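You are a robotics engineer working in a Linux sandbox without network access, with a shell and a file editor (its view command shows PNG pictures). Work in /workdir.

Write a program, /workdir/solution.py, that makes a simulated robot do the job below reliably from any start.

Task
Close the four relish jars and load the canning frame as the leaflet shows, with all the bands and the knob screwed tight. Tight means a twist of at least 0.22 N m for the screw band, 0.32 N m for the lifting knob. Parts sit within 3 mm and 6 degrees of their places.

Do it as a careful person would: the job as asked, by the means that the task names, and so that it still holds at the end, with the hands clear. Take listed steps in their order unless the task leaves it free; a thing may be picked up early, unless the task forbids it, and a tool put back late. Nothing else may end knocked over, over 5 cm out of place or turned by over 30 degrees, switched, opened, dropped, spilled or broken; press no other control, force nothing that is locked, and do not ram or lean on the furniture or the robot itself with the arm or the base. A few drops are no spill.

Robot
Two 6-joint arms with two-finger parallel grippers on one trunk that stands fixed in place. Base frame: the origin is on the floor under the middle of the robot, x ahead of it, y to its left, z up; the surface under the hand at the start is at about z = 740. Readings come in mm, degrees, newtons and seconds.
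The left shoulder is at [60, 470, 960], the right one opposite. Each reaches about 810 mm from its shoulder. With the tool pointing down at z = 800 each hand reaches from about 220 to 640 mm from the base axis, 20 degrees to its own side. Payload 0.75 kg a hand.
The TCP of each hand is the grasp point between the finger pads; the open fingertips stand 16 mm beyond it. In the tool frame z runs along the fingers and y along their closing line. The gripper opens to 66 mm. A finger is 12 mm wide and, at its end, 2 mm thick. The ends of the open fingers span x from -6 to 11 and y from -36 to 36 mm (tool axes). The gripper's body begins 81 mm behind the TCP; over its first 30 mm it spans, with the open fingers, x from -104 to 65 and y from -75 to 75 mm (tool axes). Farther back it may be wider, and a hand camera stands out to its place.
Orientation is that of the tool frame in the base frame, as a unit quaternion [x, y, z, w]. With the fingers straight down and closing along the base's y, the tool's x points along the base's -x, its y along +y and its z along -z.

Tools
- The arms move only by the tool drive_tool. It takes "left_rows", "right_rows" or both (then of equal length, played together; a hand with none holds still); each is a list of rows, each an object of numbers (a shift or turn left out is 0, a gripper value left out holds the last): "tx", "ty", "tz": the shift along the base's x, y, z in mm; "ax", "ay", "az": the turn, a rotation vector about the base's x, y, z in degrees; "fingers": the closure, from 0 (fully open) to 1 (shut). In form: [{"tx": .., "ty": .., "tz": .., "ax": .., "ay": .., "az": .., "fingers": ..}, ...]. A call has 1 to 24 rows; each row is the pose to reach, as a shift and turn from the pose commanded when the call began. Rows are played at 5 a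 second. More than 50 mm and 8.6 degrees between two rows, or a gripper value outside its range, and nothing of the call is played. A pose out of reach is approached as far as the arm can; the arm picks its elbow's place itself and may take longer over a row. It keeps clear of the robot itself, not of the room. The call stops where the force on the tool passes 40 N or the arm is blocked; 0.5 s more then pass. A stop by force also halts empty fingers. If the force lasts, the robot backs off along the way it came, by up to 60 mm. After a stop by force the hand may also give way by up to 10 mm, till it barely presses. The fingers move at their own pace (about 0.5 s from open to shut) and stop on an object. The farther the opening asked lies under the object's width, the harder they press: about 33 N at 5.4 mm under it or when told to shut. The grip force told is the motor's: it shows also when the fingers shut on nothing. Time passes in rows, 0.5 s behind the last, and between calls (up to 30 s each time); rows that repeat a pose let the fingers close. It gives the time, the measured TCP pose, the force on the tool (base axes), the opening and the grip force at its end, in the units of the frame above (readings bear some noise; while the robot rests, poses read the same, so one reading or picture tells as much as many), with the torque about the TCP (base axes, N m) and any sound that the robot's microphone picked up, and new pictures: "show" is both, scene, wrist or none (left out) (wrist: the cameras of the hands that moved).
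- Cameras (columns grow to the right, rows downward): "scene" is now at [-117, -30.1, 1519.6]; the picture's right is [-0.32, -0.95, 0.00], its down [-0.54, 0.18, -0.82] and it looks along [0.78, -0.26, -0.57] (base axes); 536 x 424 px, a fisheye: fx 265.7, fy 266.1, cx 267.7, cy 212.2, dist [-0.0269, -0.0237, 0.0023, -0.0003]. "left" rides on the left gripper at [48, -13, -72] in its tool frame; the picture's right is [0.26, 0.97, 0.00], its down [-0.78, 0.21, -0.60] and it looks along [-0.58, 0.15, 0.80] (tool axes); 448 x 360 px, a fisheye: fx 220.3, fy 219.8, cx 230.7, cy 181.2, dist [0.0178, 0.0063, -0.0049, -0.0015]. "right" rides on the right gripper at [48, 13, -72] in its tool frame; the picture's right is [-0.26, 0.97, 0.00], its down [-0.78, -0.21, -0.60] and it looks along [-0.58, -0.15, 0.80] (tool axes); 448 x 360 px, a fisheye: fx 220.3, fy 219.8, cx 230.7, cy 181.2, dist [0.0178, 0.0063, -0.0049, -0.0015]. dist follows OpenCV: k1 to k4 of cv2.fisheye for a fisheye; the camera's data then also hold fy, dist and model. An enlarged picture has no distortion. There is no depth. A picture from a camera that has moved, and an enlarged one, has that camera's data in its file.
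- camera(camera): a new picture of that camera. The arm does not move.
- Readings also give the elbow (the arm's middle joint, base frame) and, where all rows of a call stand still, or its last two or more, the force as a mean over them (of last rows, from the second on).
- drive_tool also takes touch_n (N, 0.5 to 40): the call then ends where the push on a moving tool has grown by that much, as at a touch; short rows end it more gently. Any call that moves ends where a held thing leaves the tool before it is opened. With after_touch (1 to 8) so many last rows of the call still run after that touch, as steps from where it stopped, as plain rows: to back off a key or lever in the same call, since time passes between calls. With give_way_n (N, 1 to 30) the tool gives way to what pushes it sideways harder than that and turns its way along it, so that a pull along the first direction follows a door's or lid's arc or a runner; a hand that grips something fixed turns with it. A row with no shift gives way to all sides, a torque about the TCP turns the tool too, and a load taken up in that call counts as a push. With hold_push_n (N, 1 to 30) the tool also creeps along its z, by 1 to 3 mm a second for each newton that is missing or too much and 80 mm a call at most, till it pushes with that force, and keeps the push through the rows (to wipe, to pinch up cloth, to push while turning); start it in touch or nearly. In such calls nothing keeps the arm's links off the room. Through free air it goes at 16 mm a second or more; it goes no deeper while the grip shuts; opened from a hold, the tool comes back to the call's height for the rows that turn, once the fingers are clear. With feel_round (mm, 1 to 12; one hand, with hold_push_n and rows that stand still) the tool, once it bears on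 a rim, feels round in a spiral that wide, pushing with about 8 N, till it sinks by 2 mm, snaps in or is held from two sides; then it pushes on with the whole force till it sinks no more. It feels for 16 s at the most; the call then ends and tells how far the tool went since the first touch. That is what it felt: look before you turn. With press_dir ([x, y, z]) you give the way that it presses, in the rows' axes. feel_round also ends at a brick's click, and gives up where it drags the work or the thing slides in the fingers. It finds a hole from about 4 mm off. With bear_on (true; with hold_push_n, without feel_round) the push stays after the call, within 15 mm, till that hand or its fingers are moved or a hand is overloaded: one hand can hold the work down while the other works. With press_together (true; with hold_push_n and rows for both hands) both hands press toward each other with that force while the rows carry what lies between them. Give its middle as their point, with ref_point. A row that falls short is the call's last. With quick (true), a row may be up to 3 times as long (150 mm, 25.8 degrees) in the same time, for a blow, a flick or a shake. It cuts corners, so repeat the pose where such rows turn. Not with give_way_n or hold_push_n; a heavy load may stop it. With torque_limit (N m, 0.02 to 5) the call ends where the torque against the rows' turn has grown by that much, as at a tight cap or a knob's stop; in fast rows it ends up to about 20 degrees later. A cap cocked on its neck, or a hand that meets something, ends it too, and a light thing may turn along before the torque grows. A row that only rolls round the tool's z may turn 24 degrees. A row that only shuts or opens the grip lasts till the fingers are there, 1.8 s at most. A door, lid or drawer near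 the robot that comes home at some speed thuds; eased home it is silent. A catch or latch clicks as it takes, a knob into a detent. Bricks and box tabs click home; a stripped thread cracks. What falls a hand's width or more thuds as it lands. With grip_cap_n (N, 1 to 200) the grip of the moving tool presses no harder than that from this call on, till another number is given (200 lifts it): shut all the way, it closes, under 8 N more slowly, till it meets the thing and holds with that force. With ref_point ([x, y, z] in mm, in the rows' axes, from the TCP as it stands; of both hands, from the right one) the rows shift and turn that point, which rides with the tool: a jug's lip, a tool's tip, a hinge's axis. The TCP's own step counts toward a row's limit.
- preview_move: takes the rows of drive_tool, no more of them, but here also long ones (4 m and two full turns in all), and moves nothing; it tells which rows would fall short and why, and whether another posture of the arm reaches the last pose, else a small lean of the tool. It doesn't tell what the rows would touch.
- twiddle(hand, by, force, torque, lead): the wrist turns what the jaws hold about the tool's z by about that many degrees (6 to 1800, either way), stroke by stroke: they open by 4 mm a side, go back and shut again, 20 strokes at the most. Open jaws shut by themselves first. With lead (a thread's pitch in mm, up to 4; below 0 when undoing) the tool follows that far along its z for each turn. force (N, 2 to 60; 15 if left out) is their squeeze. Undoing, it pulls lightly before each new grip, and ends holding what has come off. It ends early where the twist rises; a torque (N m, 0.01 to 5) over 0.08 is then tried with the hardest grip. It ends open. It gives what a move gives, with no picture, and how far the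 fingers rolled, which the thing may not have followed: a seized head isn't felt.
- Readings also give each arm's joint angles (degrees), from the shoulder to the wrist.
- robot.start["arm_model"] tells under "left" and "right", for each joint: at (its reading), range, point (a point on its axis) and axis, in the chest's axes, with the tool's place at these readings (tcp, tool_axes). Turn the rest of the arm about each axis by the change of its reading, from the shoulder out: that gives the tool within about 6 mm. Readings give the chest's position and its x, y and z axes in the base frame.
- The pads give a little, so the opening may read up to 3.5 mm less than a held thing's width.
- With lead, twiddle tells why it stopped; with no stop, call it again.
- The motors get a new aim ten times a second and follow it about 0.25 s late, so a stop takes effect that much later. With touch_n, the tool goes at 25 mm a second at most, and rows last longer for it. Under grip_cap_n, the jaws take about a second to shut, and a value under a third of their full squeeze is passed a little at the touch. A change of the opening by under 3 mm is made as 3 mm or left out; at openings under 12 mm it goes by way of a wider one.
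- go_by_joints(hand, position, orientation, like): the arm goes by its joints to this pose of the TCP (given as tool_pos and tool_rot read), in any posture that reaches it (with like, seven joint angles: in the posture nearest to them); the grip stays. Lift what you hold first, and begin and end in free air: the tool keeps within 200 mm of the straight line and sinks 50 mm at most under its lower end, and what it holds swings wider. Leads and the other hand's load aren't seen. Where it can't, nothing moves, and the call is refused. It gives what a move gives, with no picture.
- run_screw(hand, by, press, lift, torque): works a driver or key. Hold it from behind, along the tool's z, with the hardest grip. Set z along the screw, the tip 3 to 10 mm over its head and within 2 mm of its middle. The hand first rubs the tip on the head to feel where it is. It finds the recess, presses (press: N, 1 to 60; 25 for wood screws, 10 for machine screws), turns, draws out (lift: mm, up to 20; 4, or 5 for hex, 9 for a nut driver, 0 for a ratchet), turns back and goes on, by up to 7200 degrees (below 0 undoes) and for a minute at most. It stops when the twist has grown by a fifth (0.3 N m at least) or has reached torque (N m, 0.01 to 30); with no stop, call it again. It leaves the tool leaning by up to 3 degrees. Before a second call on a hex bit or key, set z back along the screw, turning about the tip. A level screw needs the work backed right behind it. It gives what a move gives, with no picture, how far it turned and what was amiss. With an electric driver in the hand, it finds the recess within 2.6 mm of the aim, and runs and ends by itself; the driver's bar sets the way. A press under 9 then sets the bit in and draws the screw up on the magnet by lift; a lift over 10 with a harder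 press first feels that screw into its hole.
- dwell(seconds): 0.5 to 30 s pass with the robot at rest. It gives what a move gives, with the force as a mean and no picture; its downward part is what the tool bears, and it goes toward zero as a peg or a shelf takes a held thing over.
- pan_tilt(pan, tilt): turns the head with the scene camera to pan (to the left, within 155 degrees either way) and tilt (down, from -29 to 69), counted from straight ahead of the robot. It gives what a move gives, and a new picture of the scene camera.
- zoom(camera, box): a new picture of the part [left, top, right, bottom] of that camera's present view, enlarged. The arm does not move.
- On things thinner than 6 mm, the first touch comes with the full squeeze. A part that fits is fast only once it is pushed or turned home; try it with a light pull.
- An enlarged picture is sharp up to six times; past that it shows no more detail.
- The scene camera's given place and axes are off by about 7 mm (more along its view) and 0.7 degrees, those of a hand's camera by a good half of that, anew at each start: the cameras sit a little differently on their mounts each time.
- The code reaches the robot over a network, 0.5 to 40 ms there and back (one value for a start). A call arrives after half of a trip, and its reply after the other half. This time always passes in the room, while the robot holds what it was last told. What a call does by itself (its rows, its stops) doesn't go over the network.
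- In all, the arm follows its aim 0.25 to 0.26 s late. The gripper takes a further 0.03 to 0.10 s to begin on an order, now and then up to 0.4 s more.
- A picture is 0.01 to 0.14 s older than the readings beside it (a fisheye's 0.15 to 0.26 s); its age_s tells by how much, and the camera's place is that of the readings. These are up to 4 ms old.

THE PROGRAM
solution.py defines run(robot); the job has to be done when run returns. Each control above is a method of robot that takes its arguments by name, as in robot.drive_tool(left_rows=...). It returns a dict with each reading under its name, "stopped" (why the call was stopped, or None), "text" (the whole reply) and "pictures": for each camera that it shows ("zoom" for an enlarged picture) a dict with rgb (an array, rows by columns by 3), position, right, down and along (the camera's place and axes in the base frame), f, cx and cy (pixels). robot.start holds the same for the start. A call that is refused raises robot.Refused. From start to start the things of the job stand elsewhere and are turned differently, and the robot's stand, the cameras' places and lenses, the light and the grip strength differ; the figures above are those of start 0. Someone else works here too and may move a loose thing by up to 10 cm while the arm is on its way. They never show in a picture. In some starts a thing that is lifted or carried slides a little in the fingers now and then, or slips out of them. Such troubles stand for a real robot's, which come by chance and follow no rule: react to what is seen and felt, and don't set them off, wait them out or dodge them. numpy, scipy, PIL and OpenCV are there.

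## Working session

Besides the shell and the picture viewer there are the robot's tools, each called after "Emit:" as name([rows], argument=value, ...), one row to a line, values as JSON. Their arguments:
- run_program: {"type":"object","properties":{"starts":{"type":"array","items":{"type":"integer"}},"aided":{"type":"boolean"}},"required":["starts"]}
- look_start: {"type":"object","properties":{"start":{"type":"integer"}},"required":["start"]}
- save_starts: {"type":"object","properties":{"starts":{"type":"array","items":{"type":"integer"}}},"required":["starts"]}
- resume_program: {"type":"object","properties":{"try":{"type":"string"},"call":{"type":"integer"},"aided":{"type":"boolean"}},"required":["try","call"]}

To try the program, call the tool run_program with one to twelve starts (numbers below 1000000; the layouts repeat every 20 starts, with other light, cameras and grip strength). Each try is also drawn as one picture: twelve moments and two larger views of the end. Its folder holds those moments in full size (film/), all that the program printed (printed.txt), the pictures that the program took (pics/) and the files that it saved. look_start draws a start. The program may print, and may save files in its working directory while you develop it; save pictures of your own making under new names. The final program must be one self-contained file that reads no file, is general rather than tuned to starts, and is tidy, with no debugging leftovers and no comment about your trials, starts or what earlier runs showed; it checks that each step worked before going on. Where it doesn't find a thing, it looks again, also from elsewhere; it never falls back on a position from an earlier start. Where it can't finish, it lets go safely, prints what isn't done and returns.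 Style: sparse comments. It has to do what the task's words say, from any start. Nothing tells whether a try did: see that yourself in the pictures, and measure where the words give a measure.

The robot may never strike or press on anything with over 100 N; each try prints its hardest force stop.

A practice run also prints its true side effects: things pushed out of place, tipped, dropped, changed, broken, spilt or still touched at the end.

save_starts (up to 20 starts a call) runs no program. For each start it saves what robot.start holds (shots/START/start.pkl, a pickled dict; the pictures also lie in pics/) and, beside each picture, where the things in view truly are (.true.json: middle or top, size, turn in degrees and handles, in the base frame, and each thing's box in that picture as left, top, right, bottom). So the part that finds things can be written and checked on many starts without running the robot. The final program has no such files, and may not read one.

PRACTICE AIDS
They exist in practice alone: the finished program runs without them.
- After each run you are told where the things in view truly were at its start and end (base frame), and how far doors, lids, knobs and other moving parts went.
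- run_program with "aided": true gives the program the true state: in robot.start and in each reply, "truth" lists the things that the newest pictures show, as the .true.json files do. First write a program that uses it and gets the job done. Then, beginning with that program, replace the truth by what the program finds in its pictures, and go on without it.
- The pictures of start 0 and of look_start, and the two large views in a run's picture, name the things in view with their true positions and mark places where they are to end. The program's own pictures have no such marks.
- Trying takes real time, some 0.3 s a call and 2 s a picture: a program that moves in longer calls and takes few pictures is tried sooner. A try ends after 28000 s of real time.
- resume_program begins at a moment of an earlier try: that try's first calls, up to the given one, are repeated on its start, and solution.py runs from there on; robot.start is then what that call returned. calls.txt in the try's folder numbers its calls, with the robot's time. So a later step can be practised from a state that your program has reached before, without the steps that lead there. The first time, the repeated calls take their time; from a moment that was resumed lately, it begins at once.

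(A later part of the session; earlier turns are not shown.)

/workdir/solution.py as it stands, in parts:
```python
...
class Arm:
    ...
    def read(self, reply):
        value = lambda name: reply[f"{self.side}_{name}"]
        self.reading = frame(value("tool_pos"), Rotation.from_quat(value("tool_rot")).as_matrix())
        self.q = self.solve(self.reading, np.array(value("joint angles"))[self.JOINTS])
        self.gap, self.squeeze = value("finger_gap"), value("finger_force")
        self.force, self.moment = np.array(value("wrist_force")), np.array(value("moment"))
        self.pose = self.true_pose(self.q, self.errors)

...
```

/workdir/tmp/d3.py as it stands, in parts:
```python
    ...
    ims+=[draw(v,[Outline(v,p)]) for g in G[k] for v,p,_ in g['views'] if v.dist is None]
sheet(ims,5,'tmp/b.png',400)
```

```bash
cd /workdir && grep -n "GROUND" src/*.py | head; grep -n "def camera" -A14 src/*.py | head -40; ls dev
```

```text
src/b_shapes.py:4:GROUND, METAL, FLANK, GLASS, BLUE, YELLOW, RED, WHITE, GOLD, BLACK, SHADE, WOOD, MIRROR = range(13)
src/a_geom.py:123:def camera_pose(picture):
src/a_geom.py-124-    axes = np.array([picture["right"], picture["down"], picture["along"]]).T
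src/a_geom.py-125-    return frame(picture["position"], Rotation.from_matrix(axes).as_matrix())
--
src/d_arm.py:66:    def camera(self, q, mount, errors):
src/d_arm.py-67-        slip = nudged(self.FINGERTIPS, errors[9:]) @ inv(self.FINGERTIPS)
src/d_arm.py-68-        return self.true_pose(q, errors) @ slip @ mount
src/d_arm.py-69-
src/d_arm.py-70-    def picture(self, point=None, radius=0.0):
src/d_arm.py-71-        """The hand camera's whole view, or an enlargement of what lies round a point."""
src/d_arm.py-72-        if point is None:
src/d_arm.py-73-            picture = self.robot.camera(camera=self.side)["pictures"][self.side]
src/d_arm.py-74-        else:
src/d_arm.py-75-            self.lens.pose = self.camera(self.q, self.mount, self.errors)
src/d_arm.py-76-            picture = self.robot.zoom(camera=self.side, box=self.lens.box(point, radius))["pictures"]["zoom"]
src/d_arm.py-77-        view = View(picture, self.grey)
src/d_arm.py-78-        view.owner, view.q, view.mount = self, self.q, inv(self.reading) @ view.pose
src/d_arm.py-79-        view.pose = self.camera(view.q, view.mount, self.errors)
src/d_arm.py-80-        return view
--
src/e_bench.py:16:    def camera(self, q, mount, errors):
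src/e_bench.py-17-        return nudged(mount, errors)
src/e_bench.py-18-
src/e_bench.py-19-    def picture(self, point, radius):
src/e_bench.py-20-        reply = self.robot.zoom(camera="scene", box=self.lens.box(point, radius))
src/e_bench.py-21-        view = View(reply["pictures"]["zoom"], self.grey)
src/e_bench.py-22-        view.owner, view.q, view.mount = self, None, view.pose
src/e_bench.py-23-        view.pose = self.camera(None, view.mount, self.errors)
src/e_bench.py-24-        return view
src/e_bench.py-25-
src/e_bench.py-26-    def tiles(self):
src/e_bench.py-27-        return [self.picture(np.array([520, y, TABLE]), 235) for y in (435, 145, -145, -435)]
src/e_bench.py-28-
src/e_bench.py-29-
src/e_bench.py-30-def table_grey(view):
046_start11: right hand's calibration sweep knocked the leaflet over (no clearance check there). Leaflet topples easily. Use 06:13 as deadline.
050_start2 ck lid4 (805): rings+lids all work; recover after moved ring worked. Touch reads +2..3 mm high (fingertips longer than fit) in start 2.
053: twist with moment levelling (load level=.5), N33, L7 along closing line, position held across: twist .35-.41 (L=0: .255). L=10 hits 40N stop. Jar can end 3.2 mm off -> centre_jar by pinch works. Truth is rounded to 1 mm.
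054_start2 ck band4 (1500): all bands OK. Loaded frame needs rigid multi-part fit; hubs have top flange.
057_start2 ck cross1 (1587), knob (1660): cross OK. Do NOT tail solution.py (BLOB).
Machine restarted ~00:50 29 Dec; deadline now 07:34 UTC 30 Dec
Knob: catch at underside z115.4 (118.6 on tip), ~1760deg to seat, grip holds >0.63Nm; eccentric grip drags frame (059 ck s4 1740, end 1744)
an8.py
an8b.py
an8c.py
an8d.py
an8e.py
d1.py
devlib.py
devlib_old.py
dims.py
dump.py
e1.py
e10.py
e11.py
e12.py
e13.py
e14.py
e15.py
e16.py
e17.py
e18.py
e19.py
e2.py
e20.py
e21.py
e22.py
e3.py
e4.py
e5.py
e6.py
e7.py
e8.py
e9.py
g217.py
hl.py
inject.py
kin0.py
lay.py
leafs.pkl
leafs.py
lib0.py
lie.py
lie2.py
lie3.py
lie4.py
load.py
mock.py
mont.py
plot.py
stats.py
t_find.py
t_leaf.py
t_one.py
t_stock.py
tiles.py
tw1.py
util.py
vw.py
x1.py
```

```bash
cd /workdir; python -c "import ast;ast.parse(open('solution.py').read());print('ok')"; grep -c "truth" solution.py; grep -n "open(\|import " solution.py | head -20
```

```text
ok
0
1:from contextlib import suppress
2:from copy import copy
3:from functools import lru_cache
4:from itertools import islice
5:from typing import NamedTuple
7:import cv2
8:import numpy as np
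9:from numpy.linalg import inv
10:from scipy.optimize import least_squares
11:from scipy.sparse import csr_matrix
12:from scipy.sparse.csgraph import dijkstra
13:from scipy.spatial import KDTree
14:from scipy.spatial.transform import Rotation
```

Emit:
run_program(starts=[230,231,232,233,234,235,236,237,238,239,240,241], aided=false)

```text
start 230: the program ran to its end; ended at 2174 s after 1713 calls; force stops 0; side effects: none; picture: runs/087_start230/film.png
truly, at the start (base frame, mm): canning frame base middle [602.0, 86.0, 799.0], turned -97.0 degrees; jar spacer plate middle [597.0, 297.0, 765.0], turned -85.0 degrees; corn relish jar middle [653.0, 525.0, 778.0], turned -162.0 degrees; sealing ring middle [425.0, 265.0, 750.0], turned -90.0 degrees; jar lid middle [413.0, -45.0, 746.0], turned -108.0 degrees; corn relish jar middle [418.0, 443.0, 778.0], turned -24.0 degrees; sealing ring middle [423.0, 200.0, 750.0], turned -83.0 degrees; jar lid middle [714.0, -253.0, 746.0], turned 87.0 degrees; corn relish jar middle [551.0, 439.0, 778.0], turned 64.0 degrees; sealing ring middle [419.0, 123.0, 750.0], turned -88.0 degrees; jar lid middle [402.0, -279.0, 746.0], turned 154.0 degrees; corn relish jar middle [452.0, 335.0, 778.0], turned 9.0 degrees; sealing ring middle [406.0, 53.0, 748.0], turned -85.0 degrees; jar lid middle [636.0, -337.0, 746.0], turned 162.0 degrees; hold-down cross middle [637.0, -106.0, 749.0], turned -92.0 degrees; screw band middle [486.0, -72.0, 749.0], turned 88.0 degrees
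truly, at the end (base frame, mm): canning frame base middle [528.0, 424.0, 799.0], turned -93.0 degrees; jar spacer plate middle [527.0, 425.0, 771.0], turned -93.0 degrees; corn relish jar middle [571.0, 464.0, 784.0], turned 5.0 degrees; sealing ring middle [485.0, 386.0, 820.0], turned 56.0 degrees; jar lid middle [485.0, 385.0, 822.0], turned 89.0 degrees; corn relish jar middle [567.0, 381.0, 784.0], turned 117.0 degrees; sealing ring middle [488.0, 468.0, 820.0], turned 59.0 degrees; jar lid middle [488.0, 469.0, 822.0], turned -60.0 degrees; corn relish jar middle [485.0, 385.0, 784.0], turned -131.0 degrees; sealing ring middle [567.0, 381.0, 820.0], turned 130.0 degrees; jar lid middle [567.0, 382.0, 822.0], turned -18.0 degrees; corn relish jar middle [489.0, 468.0, 784.0], turned 163.0 degrees; sealing ring middle [572.0, 464.0, 820.0], turned 157.0 degrees; jar lid middle [571.0, 464.0, 822.0], turned 42.0 degrees; hold-down cross middle [529.0, 424.0, 839.0], turned -93.0 degrees; screw band middle [485.0, 385.0, 821.0], turned -171.0 degrees
Setback: the lid does not lie in the fingers as it should.
The frame is loaded; bands and knob are tight.

start 231: the program ran to its end; ended at 2223 s after 1793 calls; force stops 0; side effects: none; picture: runs/087_start231/film.png
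truly, at the start (base frame, mm): canning frame base middle [497.0, -33.0, 799.0], turned -91.0 degrees; jar spacer plate middle [494.0, 204.0, 765.0], turned -98.0 degrees; corn relish jar middle [599.0, 361.0, 778.0], turned 7.0 degrees; sealing ring middle [346.0, 191.0, 746.0], turned -85.0 degrees; jar lid middle [351.0, -257.0, 746.0], turned 1.0 degrees; corn relish jar middle [512.0, 387.0, 778.0], turned 40.0 degrees; sealing ring middle [305.0, 79.0, 748.0], turned -85.0 degrees; jar lid middle [308.0, -166.0, 746.0], turned 59.0 degrees; corn relish jar middle [349.0, 320.0, 778.0], turned 98.0 degrees; sealing ring middle [325.0, 2.0, 750.0], turned -92.0 degrees; jar lid middle [326.0, -511.0, 746.0], turned -37.0 degrees; corn relish jar middle [372.0, 407.0, 778.0], turned -90.0 degrees; sealing ring middle [302.0, -81.0, 747.0], turned -92.0 degrees; jar lid middle [540.0, -452.0, 746.0], turned -59.0 degrees; hold-down cross middle [530.0, -230.0, 749.0], turned -90.0 degrees; screw band middle [309.0, -384.0, 749.0], turned 157.0 degrees
truly, at the end (base frame, mm): canning frame base middle [483.0, 346.0, 799.0], turned -89.0 degrees; jar spacer plate middle [482.0, 346.0, 771.0], turned -88.0 degrees; corn relish jar middle [523.0, 388.0, 784.0], turned -103.0 degrees; sealing ring middle [443.0, 304.0, 820.0], turned 44.0 degrees; jar lid middle [526.0, 307.0, 822.0], turned -175.0 degrees; corn relish jar middle [526.0, 306.0, 784.0], turned -171.0 degrees; sealing ring middle [526.0, 306.0, 820.0], turned 47.0 degrees; jar lid middle [443.0, 304.0, 822.0], turned -120.0 degrees; corn relish jar middle [443.0, 304.0, 784.0], turned -60.0 degrees; jar lid middle [523.0, 388.0, 822.0], turned 144.0 degrees; corn relish jar middle [440.0, 386.0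, 784.0], turned 71.0 degrees; jar lid middle [440.0, 386.0, 822.0], turned 144.0 degrees; hold-down cross middle [483.0, 346.0, 839.0], turned -88.0 degrees; screw band middle [440.0, 386.0, 821.0], turned -94.0 degrees; screw band middle [526.0, 306.0, 821.0], turned -98.0 degrees; screw band middle [443.0, 304.0, 821.0], turned -162.0 degrees
Setback: the ring is not where it was.
The frame is loaded; bands and knob are tight.

start 232: the program ran to its end; ended at 2217 s after 1789 calls; force stops 0; side effects: none; picture: runs/087_start232/film.png
truly, at the start (base frame, mm): canning frame base middle [492.0, -42.0, 799.0], turned -93.0 degrees; jar spacer plate middle [502.0, 187.0, 765.0], turned -88.0 degrees; corn relish jar middle [562.0, 329.0, 778.0], turned 175.0 degrees; sealing ring middle [361.0, 185.0, 746.0], turned -116.0 degrees; jar lid middle [333.0, -177.0, 746.0], turned 1.0 degrees; corn relish jar middle [454.0, 447.0, 778.0], turned -49.0 degrees; sealing ring middle [320.0, 98.0, 750.0], turned -87.0 degrees; jar lid middle [287.0, -306.0, 746.0], turned -123.0 degrees; corn relish jar middle [312.0, 342.0, 778.0], turned -8.0 degrees; sealing ring middle [325.0, 9.0, 750.0], turned -90.0 degrees; jar lid middle [379.0, -378.0, 746.0], turned -6.0 degrees; corn relish jar middle [453.0, 338.0, 778.0], turned 142.0 degrees; sealing ring middle [332.0, -96.0, 747.0], turned -86.0 degrees; jar lid middle [329.0, -459.0, 746.0], turned -23.0 degrees; hold-down cross middle [530.0, -230.0, 749.0], turned -90.0 degrees; screw band middle [413.0, -201.0, 749.0], turned 75.0 degrees
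truly, at the end (base frame, mm): canning frame base middle [486.0, 328.0, 799.0], turned -115.0 degrees; jar spacer plate middle [486.0, 328.0, 771.0], turned -114.0 degrees; corn relish jar middle [540.0, 350.0, 784.0], turned 2.0 degrees; sealing ring middle [466.0, 383.0, 820.0], turned 15.0 degrees; jar lid middle [466.0, 383.0, 822.0], turned 147.0 degrees; corn relish jar middle [507.0, 274.0, 784.0], turned 46.0 degrees; sealing ring middle [432.0, 309.0, 820.0], turned 100.0 degrees; jar lid middle [432.0, 309.0, 822.0], turned 34.0 degrees; corn relish jar middle [432.0, 308.0, 784.0], turned 140.0 degrees; jar lid middle [506.0, 274.0, 822.0], turned 173.0 degrees; corn relish jar middle [466.0, 383.0, 784.0], turned -125.0 degrees; jar lid middle [540.0, 350.0, 822.0], turned 178.0 degrees; hold-down cross middle [487.0, 328.0, 839.0], turned -25.0 degrees; screw band middle [466.0, 383.0, 821.0], turned 140.0 degrees; screw band middle [432.0, 308.0, 821.0], turned -74.0 degrees; screw band middle [507.0, 274.0, 821.0], turned -40.0 degrees
The frame is loaded; bands and knob are tight.

start 233: the program ran to its end; ended at 2108 s after 1678 calls; force stops 0; side effects: none; picture: runs/087_start233/film.png
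truly, at the start (base frame, mm): canning frame base middle [563.0, -12.0, 799.0], turned -92.0 degrees; jar spacer plate middle [557.0, 235.0, 765.0], turned -79.0 degrees; corn relish jar middle [588.0, 433.0, 778.0], turned -67.0 degrees; sealing ring middle [416.0, 204.0, 742.0], turned -91.0 degrees; jar lid middle [326.0, -100.0, 746.0], turned -68.0 degrees; corn relish jar middle [679.0, 490.0, 778.0], turned -105.0 degrees; sealing ring middle [375.0, 137.0, 750.0], turned -90.0 degrees; jar lid middle [382.0, -179.0, 746.0], turned -73.0 degrees; corn relish jar middle [367.0, 491.0, 778.0], turned 114.0 degrees; sealing ring middle [375.0, 55.0, 750.0], turned -93.0 degrees; jar lid middle [424.0, -95.0, 746.0], turned -23.0 degrees; corn relish jar middle [363.0, 295.0, 778.0], turned 179.0 degrees; sealing ring middle [352.0, -27.0, 748.0], turned -97.0 degrees; jar lid middle [421.0, -451.0, 746.0], turned -51.0 degrees; hold-down cross middle [580.0, -180.0, 749.0], turned -90.0 degrees; screw band middle [590.0, -350.0, 749.0], turned -80.0 degrees
truly, at the end (base frame, mm): canning frame base middle [511.0, 358.0, 799.0], turned -88.0 degrees; jar spacer plate middle [511.0, 359.0, 771.0], turned -87.0 degrees; corn relish jar middle [554.0, 320.0, 784.0], turned 30.0 degrees; sealing ring middle [472.0, 316.0, 820.0], turned 75.0 degrees; jar lid middle [555.0, 320.0, 822.0], turned 111.0 degrees; corn relish jar middle [551.0, 401.0, 784.0], turned -58.0 degrees; sealing ring middle [554.0, 320.0, 820.0], turned 46.0 degrees; jar lid middle [468.0, 399.0, 822.0], turned 124.0 degrees; corn relish jar middle [468.0, 399.0, 784.0], turned -103.0 degrees; jar lid middle [472.0, 316.0, 822.0], turned 152.0 degrees; corn relish jar middle [473.0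, 316.0, 784.0], turned 30.0 degrees; jar lid middle [550.0, 401.0, 822.0], turned -166.0 degrees; hold-down cross middle [512.0, 358.0, 839.0], turned 2.0 degrees; screw band middle [468.0, 399.0, 821.0], turned 21.0 degrees; screw band middle [473.0, 316.0, 821.0], turned -78.0 degrees; screw band middle [554.0, 320.0, 821.0], turned 179.0 degrees
The frame is loaded; bands and knob are tight.

start 234: the program ran to its end; ended at 2201 s after 1710 calls; force stops 0; side effects: none; picture: runs/087_start234/film.png
truly, at the start (base frame, mm): canning frame base middle [468.0, -80.0, 799.0], turned 0.0 degrees; jar spacer plate middle [490.0, 124.0, 765.0], turned -94.0 degrees; corn relish jar middle [597.0, 274.0, 778.0], turned 43.0 degrees; sealing ring middle [330.0, 102.0, 750.0], turned -88.0 degrees; jar lid middle [312.0, -287.0, 746.0], turned -6.0 degrees; corn relish jar middle [341.0, 358.0, 778.0], turned 94.0 degrees; sealing ring middle [325.0, 37.0, 750.0], turned -90.0 degrees; jar lid middle [484.0, -397.0, 746.0], turned -88.0 degrees; corn relish jar middle [310.0, 195.0, 778.0], turned -71.0 degrees; sealing ring middle [306.0, -51.0, 749.0], turned -90.0 degrees; jar lid middle [296.0, -371.0, 746.0], turned -169.0 degrees; corn relish jar middle [585.0, 395.0, 778.0], turned 98.0 degrees; sealing ring middle [301.0, -144.0, 746.0], turned -96.0 degrees; jar lid middle [324.0, -525.0, 746.0], turned 102.0 degrees; hold-down cross middle [530.0, -288.0, 749.0], turned -92.0 degrees; screw band middle [407.0, -222.0, 749.0], turned 75.0 degrees
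truly, at the end (base frame, mm): canning frame base middle [467.0, 330.0, 799.0], turned -13.0 degrees; jar spacer plate middle [467.0, 331.0, 771.0], turned -103.0 degrees; corn relish jar middle [497.0, 282.0, 784.0], turned -144.0 degrees; sealing ring middle [418.0, 301.0, 820.0], turned 144.0 degrees; jar lid middle [417.0, 301.0, 822.0], turned -179.0 degrees; corn relish jar middle [437.0, 381.0, 784.0], turned -154.0 degrees; sealing ring middle [437.0, 381.0, 820.0], turned 41.0 degrees; jar lid middle [516.0, 363.0, 822.0], turned 121.0 degrees; corn relish jar middle [417.0, 301.0, 784.0], turned 130.0 degrees; jar lid middle [437.0, 381.0, 822.0], turned -18.0 degrees; corn relish jar middle [517.0, 362.0, 784.0], turned -53.0 degrees; jar lid middle [498.0, 282.0, 822.0], turned -44.0 degrees; hold-down cross middle [467.0, 331.0, 839.0], turned -14.0 degrees; screw band middle [417.0, 301.0, 821.0], turned 165.0 degrees; screw band middle [437.0, 381.0, 821.0], turned 93.0 degrees; screw band middle [517.0, 362.0, 821.0], turned -21.0 degrees
Setback: the base is not where it was.
Setback: stopped in row 21 (left hand): the held thing left the tool; the commanded pose is now the measured one.
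The frame is loaded; bands and knob are tight.

start 235: the program ran to its end; ended at 2365 s after 1891 calls; force stops 0; side effects: none; picture: runs/087_start235/film.png
truly, at the start (base frame, mm): canning frame base middle [558.0, 29.0, 799.0], turned -3.0 degrees; jar spacer plate middle [612.0, 235.0, 765.0], turned -90.0 degrees; corn relish jar middle [700.0, 446.0, 778.0], turned 152.0 degrees; sealing ring middle [477.0, 267.0, 742.0], turned -108.0 degrees; jar lid middle [412.0, -85.0, 746.0], turned -159.0 degrees; corn relish jar middle [590.0, 387.0, 778.0], turned 171.0 degrees; sealing ring middle [407.0, 137.0, 749.0], turned -86.0 degrees; jar lid middle [431.0, -168.0, 746.0], turned -2.0 degrees; corn relish jar middle [442.0, 459.0, 778.0], turned -57.0 degrees; sealing ring middle [425.0, 59.0, 750.0], turned -90.0 degrees; jar lid middle [398.0, -258.0, 746.0], turned 1.0 degrees; corn relish jar middle [470.0, 351.0, 778.0], turned 117.0 degrees; sealing ring middle [421.0, -10.0, 750.0], turned -92.0 degrees; jar lid middle [473.0, -462.0, 746.0], turned 159.0 degrees; hold-down cross middle [617.0, -159.0, 749.0], turned -86.0 degrees; screw band middle [505.0, -115.0, 749.0], turned 90.0 degrees
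truly, at the end (base frame, mm): canning frame base middle [527.0, 432.0, 799.0], turned -6.0 degrees; jar spacer plate middle [527.0, 432.0, 771.0], turned -96.0 degrees; corn relish jar middle [573.0, 469.0, 784.0], turned -136.0 degrees; sealing ring middle [565.0, 387.0, 820.0], turned 64.0 degrees; jar lid middle [565.0, 387.0, 822.0], turned 13.0 degrees; corn relish jar middle [482.0, 396.0, 784.0], turned -25.0 degrees; sealing ring middle [482.0, 396.0, 820.0], turned -115.0 degrees; jar lid middle [482.0, 395.0, 822.0], turned -154.0 degrees; corn relish jar middle [565.0, 387.0, 784.0], turned -137.0 degrees; sealing ring middle [491.0, 478.0, 820.0], turned 49.0 degrees; jar lid middle [492.0, 477.0, 822.0], turned -99.0 degrees; corn relish jar middle [492.0, 478.0, 784.0], turned -113.0 degrees; sealing ring middle [573.0, 469.0, 820.0], turned 54.0 degrees; jar lid middle [572.0, 469.0, 822.0], turned 80.0 degrees; hold-down cross middle [528.0, 432.0, 839.0], turned -4.0 degrees; screw band middle [565.0, 387.0, 821.0], turned 166.0 degrees
Setback: stopped in row 6 (left hand): the held thing left the tool; the commanded pose is now the measured one.
Setback: stopped in row 5 (left hand): the held thing left the tool; the commanded pose is now the measured one.
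Setback: the fingers missed the ring.
The frame is loaded; bands and knob are tight.

start 236: the program ran to its end; ended at 2396 s after 1959 calls; force stops 0; side effects: none; picture: runs/087_start236/film.png
truly, at the start (base frame, mm): canning frame base middle [516.0, -1.0, 799.0], turned 89.0 degrees; jar spacer plate middle [562.0, 185.0, 765.0], turned -90.0 degrees; corn relish jar middle [591.0, 322.0, 778.0], turned -99.0 degrees; sealing ring middle [385.0, 212.0, 746.0], turned -98.0 degrees; jar lid middle [445.0, -133.0, 746.0], turned 161.0 degrees; corn relish jar middle [660.0, 447.0, 778.0], turned -143.0 degrees; sealing ring middle [375.0, 87.0, 750.0], turned -90.0 degrees; jar lid middle [474.0, -507.0, 746.0], turned -73.0 degrees; corn relish jar middle [503.0, 421.0, 778.0], turned 153.0 degrees; sealing ring middle [354.0, 17.0, 748.0], turned -93.0 degrees; jar lid middle [358.0, -341.0, 746.0], turned -102.0 degrees; corn relish jar middle [414.0, 326.0, 778.0], turned -133.0 degrees; sealing ring middle [373.0, -66.0, 750.0], turned -95.0 degrees; jar lid middle [345.0, -261.0, 746.0], turned -175.0 degrees; hold-down cross middle [580.0, -230.0, 749.0], turned -90.0 degrees; screw band middle [353.0, -155.0, 749.0], turned 112.0 degrees
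truly, at the end (base frame, mm): canning frame base middle [511.0, 329.0, 799.0], turned 75.0 degrees; jar spacer plate middle [511.0, 330.0, 771.0], turned -105.0 degrees; corn relish jar middle [542.0, 279.0, 784.0], turned 86.0 degrees; sealing ring middle [483.0, 381.0, 820.0], turned 32.0 degrees; jar lid middle [483.0, 381.0, 822.0], turned -68.0 degrees; corn relish jar middle [561.0, 359.0, 784.0], turned 105.0 degrees; sealing ring middle [461.0, 301.0, 820.0], turned -171.0 degrees; jar lid middle [562.0, 359.0, 822.0], turned 102.0 degrees; corn relish jar middle [461.0, 301.0, 784.0], turned -80.0 degrees; jar lid middle [543.0, 280.0, 822.0], turned 149.0 degrees; corn relish jar middle [483.0, 381.0, 784.0], turned -20.0 degrees; sealing ring middle [562.0, 359.0, 820.0], turned 15.0 degrees; jar lid middle [462.0, 302.0, 822.0], turned -62.0 degrees; hold-down cross middle [512.0, 330.0, 839.0], turned -105.0 degrees; screw band middle [483.0, 381.0, 821.0], turned 161.0 degrees; screw band middle [561.0, 359.0, 821.0], turned -137.0 degrees
Setback: stopped in row 4 (left hand): the held thing left the tool; the commanded pose is now the measured one.
Setback: stopped in row 12 (right hand): the held thing left the tool; the commanded pose is now the measured one.
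The frame is loaded; bands and knob are tight.

start 237: the program ran to its end; ended at 2402 s after 1832 calls; force stops 0; side effects: none; picture: runs/087_start237/film.png
truly, at the start (base frame, mm): canning frame base middle [611.0, -22.0, 799.0], turned -88.0 degrees; jar spacer plate middle [581.0, 173.0, 765.0], turned -6.0 degrees; corn relish jar middle [490.0, 315.0, 778.0], turned -94.0 degrees; sealing ring middle [407.0, 167.0, 749.0], turned -91.0 degrees; jar lid middle [497.0, -221.0, 746.0], turned -85.0 degrees; corn relish jar middle [735.0, 313.0, 778.0], turned 172.0 degrees; sealing ring middle [445.0, 86.0, 748.0], turned -84.0 degrees; jar lid middle [405.0, -146.0, 746.0], turned -128.0 degrees; corn relish jar middle [575.0, 331.0, 778.0], turned -178.0 degrees; sealing ring middle [442.0, 19.0, 749.0], turned -90.0 degrees; jar lid middle [402.0, -317.0, 746.0], turned -62.0 degrees; corn relish jar middle [388.0, 307.0, 778.0], turned 71.0 degrees; sealing ring middle [445.0, -65.0, 748.0], turned -84.0 degrees; jar lid middle [404.0, -490.0, 746.0], turned 94.0 degrees; hold-down cross middle [630.0, -230.0, 749.0], turned -90.0 degrees; screw band middle [713.0, -396.0, 749.0], turned 31.0 degrees
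truly, at the end (base frame, mm): canning frame base middle [517.0, 345.0, 799.0], turned -86.0 degrees; jar spacer plate middle [517.0, 345.0, 771.0], turned -86.0 degrees; corn relish jar middle [474.0, 384.0, 784.0], turned 56.0 degrees; sealing ring middle [561.0, 308.0, 820.0], turned 122.0 degrees; jar lid middle [474.0, 384.0, 822.0], turned 83.0 degrees; corn relish jar middle [556.0, 389.0, 784.0], turned 80.0 degrees; sealing ring middle [474.0, 384.0, 820.0], turned -18.0 degrees; jar lid middle [561.0, 308.0, 822.0], turned 57.0 degrees; corn relish jar middle [480.0, 300.0, 784.0], turned 10.0 degrees; sealing ring middle [556.0, 389.0, 820.0], turned -174.0 degrees; jar lid middle [557.0, 389.0, 822.0], turned 86.0 degrees; corn relish jar middle [562.0, 308.0, 784.0], turned -125.0 degrees; sealing ring middle [479.0, 301.0, 820.0], turned 66.0 degrees; jar lid middle [480.0, 300.0, 822.0], turned -105.0 degrees; hold-down cross middle [518.0, 345.0, 839.0], turned -86.0 degrees; screw band middle [474.0, 384.0, 821.0], turned 151.0 degrees
Setback: the plate is not where it was.
The frame is loaded; bands and knob are tight.

start 238: the program ran to its end; ended at 2420 s after 1917 calls; force stops 1, the hardest at 40 N; side effects: none; picture: runs/087_start238/film.png
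truly, at the start (base frame, mm): canning frame base middle [567.0, -32.0, 799.0], turned -87.0 degrees; jar spacer plate middle [580.0, 192.0, 765.0], turned 115.0 degrees; corn relish jar middle [743.0, 244.0, 778.0], turned -1.0 degrees; sealing ring middle [425.0, 165.0, 750.0], turned -90.0 degrees; jar lid middle [406.0, -282.0, 746.0], turned -119.0 degrees; corn relish jar middle [559.0, 394.0, 778.0], turned -73.0 degrees; sealing ring middle [404.0, 92.0, 748.0], turned -95.0 degrees; jar lid middle [400.0, -189.0, 746.0], turned -60.0 degrees; corn relish jar middle [703.0, 435.0, 778.0], turned -170.0 degrees; sealing ring middle [425.0, 9.0, 750.0], turned -90.0 degrees; jar lid middle [529.0, -365.0, 746.0], turned -109.0 degrees; corn relish jar middle [452.0, 395.0, 778.0], turned -117.0 degrees; sealing ring middle [409.0, -95.0, 746.0], turned -80.0 degrees; jar lid middle [549.0, -516.0, 746.0], turned 84.0 degrees; hold-down cross middle [629.0, -225.0, 749.0], turned -92.0 degrees; screw band middle [501.0, -165.0, 749.0], turned 87.0 degrees
truly, at the end (base frame, mm): canning frame base middle [522.0, 329.0, 799.0], turned -90.0 degrees; jar spacer plate middle [522.0, 330.0, 771.0], turned 91.0 degrees; corn relish jar middle [563.0, 370.0, 784.0], turned -83.0 degrees; sealing ring middle [480.0, 370.0, 820.0], turned 40.0 degrees; jar lid middle [482.0, 289.0, 822.0], turned 1.0 degrees; corn relish jar middle [482.0, 288.0, 784.0], turned 98.0 degrees; sealing ring middle [482.0, 288.0, 820.0], turned 0.0 degrees; jar lid middle [480.0, 369.0, 822.0], turned 85.0 degrees; corn relish jar middle [563.0, 288.0, 784.0], turned 8.0 degrees; sealing ring middle [563.0, 289.0, 820.0], turned 122.0 degrees; jar lid middle [563.0, 288.0, 822.0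], turned 126.0 degrees; corn relish jar middle [480.0, 369.0, 784.0], turned 53.0 degrees; sealing ring middle [563.0, 370.0, 820.0], turned 108.0 degrees; jar lid middle [563.0, 370.0, 822.0], turned -60.0 degrees; hold-down cross middle [523.0, 329.0, 839.0], turned -89.0 degrees; screw band middle [480.0, 369.0, 821.0], turned -180.0 degrees
The frame is loaded; bands and knob are tight.

start 239: the program ran to its end; ended at 2143 s after 1715 calls; force stops 1, the hardest at 40 N; side effects: none; picture: runs/087_start239/film.png
truly, at the start (base frame, mm): canning frame base middle [510.0, 23.0, 799.0], turned -94.0 degrees; jar spacer plate middle [549.0, 231.0, 765.0], turned -96.0 degrees; corn relish jar middle [508.0, 490.0, 778.0], turned -171.0 degrees; sealing ring middle [349.0, 259.0, 746.0], turned -76.0 degrees; jar lid middle [375.0, -102.0, 746.0], turned 2.0 degrees; corn relish jar middle [620.0, 440.0, 778.0], turned -118.0 degrees; sealing ring middle [379.0, 160.0, 750.0], turned -94.0 degrees; jar lid middle [373.0, -205.0, 746.0], turned -78.0 degrees; corn relish jar middle [525.0, 379.0, 778.0], turned 31.0 degrees; sealing ring middle [372.0, 65.0, 750.0], turned -87.0 degrees; jar lid middle [446.0, -203.0, 746.0], turned -90.0 degrees; corn relish jar middle [432.0, 377.0, 778.0], turned -97.0 degrees; sealing ring middle [375.0, -2.0, 750.0], turned -85.0 degrees; jar lid middle [362.0, -412.0, 746.0], turned -67.0 degrees; hold-down cross middle [567.0, -171.0, 749.0], turned -88.0 degrees; screw band middle [447.0, -122.0, 749.0], turned 83.0 degrees
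truly, at the end (base frame, mm): canning frame base middle [501.0, 326.0, 799.0], turned -94.0 degrees; jar spacer plate middle [500.0, 326.0, 771.0], turned -93.0 degrees; corn relish jar middle [540.0, 281.0, 784.0], turned -47.0 degrees; sealing ring middle [462.0, 371.0, 820.0], turned 93.0 degrees; jar lid middle [462.0, 370.0, 822.0], turned 153.0 degrees; corn relish jar middle [545.0, 364.0, 784.0], turned 71.0 degrees; sealing ring middle [540.0, 282.0, 820.0], turned 120.0 degrees; jar lid middle [457.0, 287.0, 822.0], turned 117.0 degrees; corn relish jar middle [457.0, 287.0, 784.0], turned -154.0 degrees; jar lid middle [540.0, 282.0, 822.0], turned 76.0 degrees; corn relish jar middle [462.0, 370.0, 784.0], turned 49.0 degrees; jar lid middle [545.0, 363.0, 822.0], turned 135.0 degrees; hold-down cross middle [501.0, 325.0, 839.0], turned -4.0 degrees; screw band middle [462.0, 370.0, 821.0], turned 159.0 degrees; screw band middle [540.0, 281.0, 821.0], turned 83.0 degrees; screw band middle [545.0, 364.0, 821.0], turned 107.0 degrees
Setback: stopped in row 1 (left hand): the force on the tool passed its limit at 40 N (the readings are from after the stop); the commanded pose is now the measured one.
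The frame is loaded; bands and knob are tight.

start 240: the program ran to its end; ended at 2419 s after 1869 calls; force stops 0; side effects: none; picture: runs/087_start240/film.png
truly, at the start (base frame, mm): canning frame base middle [576.0, -3.0, 799.0], turned -94.0 degrees; jar spacer plate middle [566.0, 228.0, 765.0], turned 8.0 degrees; corn relish jar middle [645.0, 394.0, 778.0], turned 3.0 degrees; sealing ring middle [405.0, 196.0, 746.0], turned -91.0 degrees; jar lid middle [409.0, -175.0, 746.0], turned -101.0 degrees; corn relish jar middle [524.0, 382.0, 778.0], turned -29.0 degrees; sealing ring middle [401.0, 89.0, 747.0], turned -90.0 degrees; jar lid middle [419.0, -286.0, 746.0], turned -86.0 degrees; corn relish jar middle [419.0, 412.0, 778.0], turned -178.0 degrees; sealing ring middle [429.0, -4.0, 750.0], turned -94.0 degrees; jar lid middle [654.0, -449.0, 746.0], turned 117.0 degrees; corn relish jar middle [729.0, 354.0, 778.0], turned 92.0 degrees; sealing ring middle [407.0, -88.0, 746.0], turned -92.0 degrees; jar lid middle [399.0, -519.0, 746.0], turned -151.0 degrees; hold-down cross middle [618.0, -231.0, 749.0], turned -93.0 degrees; screw band middle [500.0, -150.0, 749.0], turned 108.0 degrees
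truly, at the end (base frame, mm): canning frame base middle [483.0, 350.0, 799.0], turned -92.0 degrees; jar spacer plate middle [482.0, 350.0, 771.0], turned -1.0 degrees; corn relish jar middle [523.0, 308.0, 784.0], turned 162.0 degrees; sealing ring middle [440.0, 311.0, 820.0], turned 89.0 degrees; jar lid middle [440.0, 311.0, 822.0], turned 74.0 degrees; corn relish jar middle [443.0, 392.0, 784.0], turned 120.0 degrees; sealing ring middle [522.0, 308.0, 820.0], turned 10.0 degrees; jar lid middle [522.0, 308.0, 822.0], turned 157.0 degrees; corn relish jar middle [440.0, 311.0, 784.0], turned 8.0 degrees; sealing ring middle [442.0, 392.0, 820.0], turned 88.0 degrees; jar lid middle [442.0, 392.0, 822.0], turned -37.0 degrees; corn relish jar middle [524.0, 389.0, 784.0], turned 52.0 degrees; sealing ring middle [525.0, 390.0, 820.0], turned 107.0 degrees; jar lid middle [525.0, 390.0, 822.0], turned 123.0 degrees; hold-down cross middle [483.0, 350.0, 839.0], turned -91.0 degrees; screw band middle [440.0, 311.0, 821.0], turned -127.0 degrees
The frame is loaded; bands and knob are tight.

start 241: the program ran to its end; ended at 2500 s after 1891 calls; force stops 0; side effects: none; picture: runs/087_start241/film.png
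truly, at the start (base frame, mm): canning frame base middle [569.0, -65.0, 799.0], turned 173.0 degrees; jar spacer plate middle [605.0, 143.0, 765.0], turned -91.0 degrees; corn relish jar middle [685.0, 301.0, 778.0], turned 83.0 degrees; sealing ring middle [452.0, 145.0, 746.0], turned -110.0 degrees; jar lid middle [406.0, -210.0, 746.0], turned 161.0 degrees; corn relish jar middle [556.0, 288.0, 778.0], turned 78.0 degrees; sealing ring middle [404.0, 22.0, 748.0], turned -88.0 degrees; jar lid middle [603.0, -497.0, 746.0], turned 77.0 degrees; corn relish jar middle [557.0, 378.0, 778.0], turned 162.0 degrees; sealing ring middle [419.0, -42.0, 750.0], turned -90.0 degrees; jar lid middle [404.0, -369.0, 746.0], turned -84.0 degrees; corn relish jar middle [461.0, 252.0, 778.0], turned 85.0 degrees; sealing ring middle [426.0, -136.0, 747.0], turned -87.0 degrees; jar lid middle [474.0, -460.0, 746.0], turned -26.0 degrees; hold-down cross middle [628.0, -251.0, 749.0], turned -96.0 degrees; screw band middle [508.0, -225.0, 749.0], turned 78.0 degrees
truly, at the end (base frame, mm): canning frame base middle [509.0, 332.0, 799.0], turned 166.0 degrees; jar spacer plate middle [509.0, 333.0, 771.0], turned -103.0 degrees; corn relish jar middle [560.0, 363.0, 784.0], turned -121.0 degrees; sealing ring middle [479.0, 381.0, 820.0], turned 29.0 degrees; jar lid middle [479.0, 382.0, 822.0], turned 30.0 degrees; corn relish jar middle [460.0, 302.0, 784.0], turned -126.0 degrees; sealing ring middle [559.0, 363.0, 820.0], turned -3.0 degrees; jar lid middle [540.0, 283.0, 822.0], turned -84.0 degrees; corn relish jar middle [541.0, 282.0, 784.0], turned 17.0 degrees; sealing ring middle [460.0, 301.0, 820.0], turned 147.0 degrees; jar lid middle [559.0, 363.0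, 822.0], turned -137.0 degrees; corn relish jar middle [479.0, 381.0, 784.0], turned -120.0 degrees; sealing ring middle [540.0, 283.0, 820.0], turned -105.0 degrees; jar lid middle [460.0, 302.0, 822.0], turned -128.0 degrees; hold-down cross middle [509.0, 332.0, 839.0], turned -14.0 degrees; screw band middle [479.0, 381.0, 821.0], turned -179.0 degrees
Setback: the jar is not where it was.
The frame is loaded; bands and knob are tight.
```

```bash
cd /workdir; cat endpics.py; python endpics.py 087; ls runs/087_start230 runs/087_start230/film
```

```text
import glob,sys,cv2,numpy as np
run=sys.argv[1]; ims=[]
for d in sorted(glob.glob(f'runs/{run}_start*')):
    f=sorted(glob.glob(d+'/pics/*.png'),key=lambda f:int(f.split('/')[-1].split('_')[0]))[-int(sys.argv[2]) if len(sys.argv)>2 else -1]
    im=cv2.resize(cv2.imread(f),(360,360)); cv2.putText(im,d[-3:]+' '+f.split('/')[-1],(4,16),0,.5,(0,255,255),1); ims.append(im)
while len(ims)%4: ims.append(ims[0]*0)
cv2.imwrite('tmp/a.png',np.vstack([np.hstack(ims[k:k+4]) for k in range(0,len(ims),4)]))
runs/087_start230:
calls.txt
film
film.png
pics
printed.txt
solution.py

runs/087_start230/film:
00_0s.png
01_73s.png
02_140s.png
03_231s.png
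04_354s.png
05_544s.png
06_746s.png
07_975s.png
08_1202s.png
09_1482s.png
10_1825s.png
11_2174s.png
```

View /workdir/tmp/a.png

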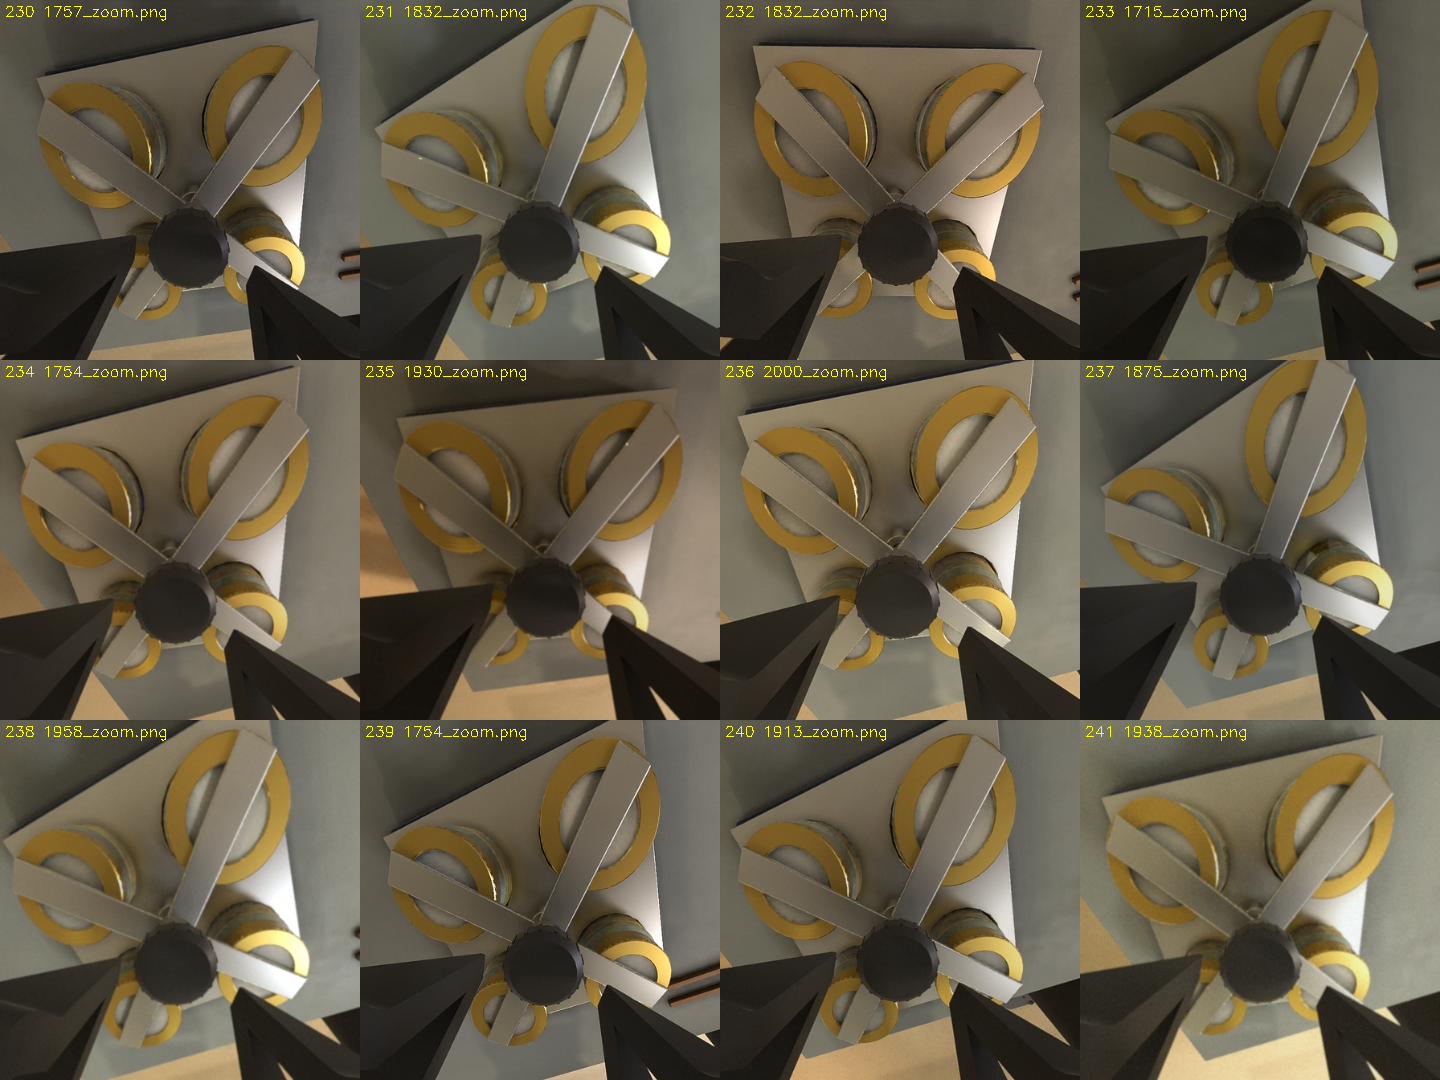

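View /workdir/runs/087_start239/film.png

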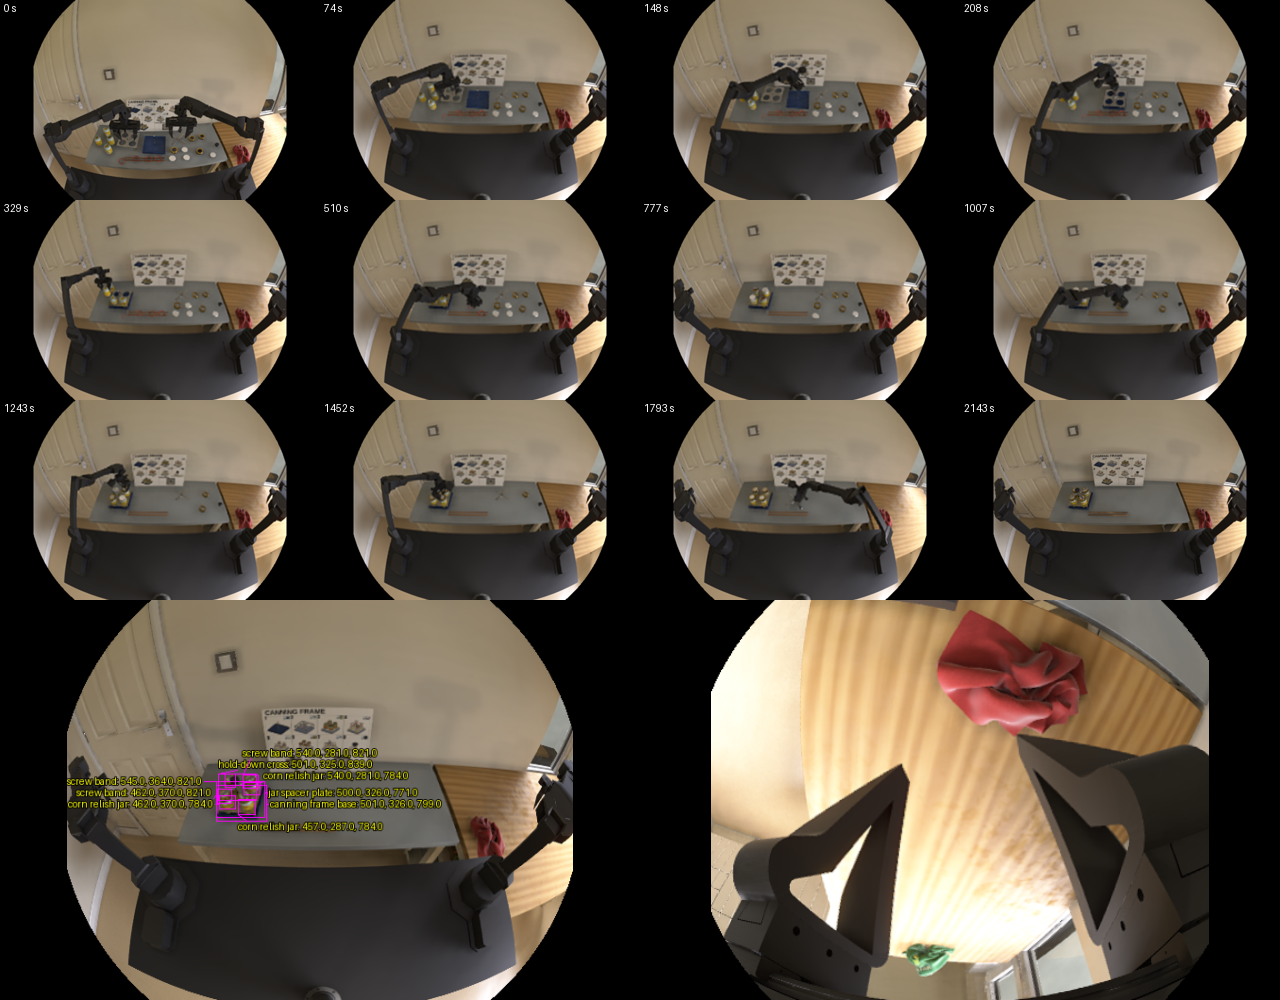

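```bash
cd /workdir && cat around.py; for s in 230 231 232 233 234 235 236 237 238 239 240 241; do echo "== $s"; cmp runs/087_start$s/solution.py solution.py; grep -n -i "left the tool\|passed its limit\|thud\|crack" runs/087_start$s/calls.txt | cut -c1-260; done; head -5 runs/087_start239/calls.txt | cut -c1-300; python - <<'E'
import glob,cv2,numpy as np
ims=[]
for d in sorted(glob.glob('runs/087_start*')):
    f=sorted(glob.glob(d+'/film/*.png'))[-1]
    im=cv2.imread(f); h,w=im.shape[:2]
    im=cv2.resize(im,(480,int(480*h/w))); cv2.putText(im,d[-3:],(4,16),0,.6,(0,255,255),2); ims.append(im)
cv2.imwrite('tmp/b.png',np.vstack([np.hstack(ims[k:k+4]) for k in range(0,12,4)]))
E
```

```text
"""around.py RUN start:call:before:after ... -> tmp/a.png, the pictures round the n-th call (by picture order)"""
import glob,sys,cv2,numpy as np
run=sys.argv[1]; rows=[]
for spec in sys.argv[2:]:
    s,c,b,a=map(int,spec.split(':')); d=f'runs/{run}_start{s}'
    L=[l.split() for l in open(d+'/calls.txt')]
    shots=[int(l[0]) for l in L if l[3] in('zoom','camera','pan_tilt')]
    F=[f for f in sorted(glob.glob(d+'/pics/*.png'),key=lambda f:int(f.split('/')[-1].split('_')[0])) if int(f.split('/')[-1].split('_')[0])>0]
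    F=F[len(F)-len(shots):]
    k=next(i for i,n in enumerate(shots) if n>=c); ims=[]
    for i in range(k-b,k+a):
        im=cv2.resize(cv2.imread(F[i]),(260,260)); cv2.putText(im,f'{s} call {shots[i]}',(4,16),0,.5,(0,255,255),1); ims.append(im)
    rows.append(ims)
n=max(map(len,rows))
cv2.imwrite('tmp/a.png',np.vstack([np.hstack(r+[r[0]*0]*(n-len(r))) for r in rows]))
== 230
== 231
== 232
== 233
== 234
== 235
== 236
== 237
== 238
== 239
== 240
== 241
1 2.9 s go_by_joints
2 5.8 s go_by_joints
3 7.0 s pan_tilt
4 7.0 s zoom
5 7.0 s zoom
```

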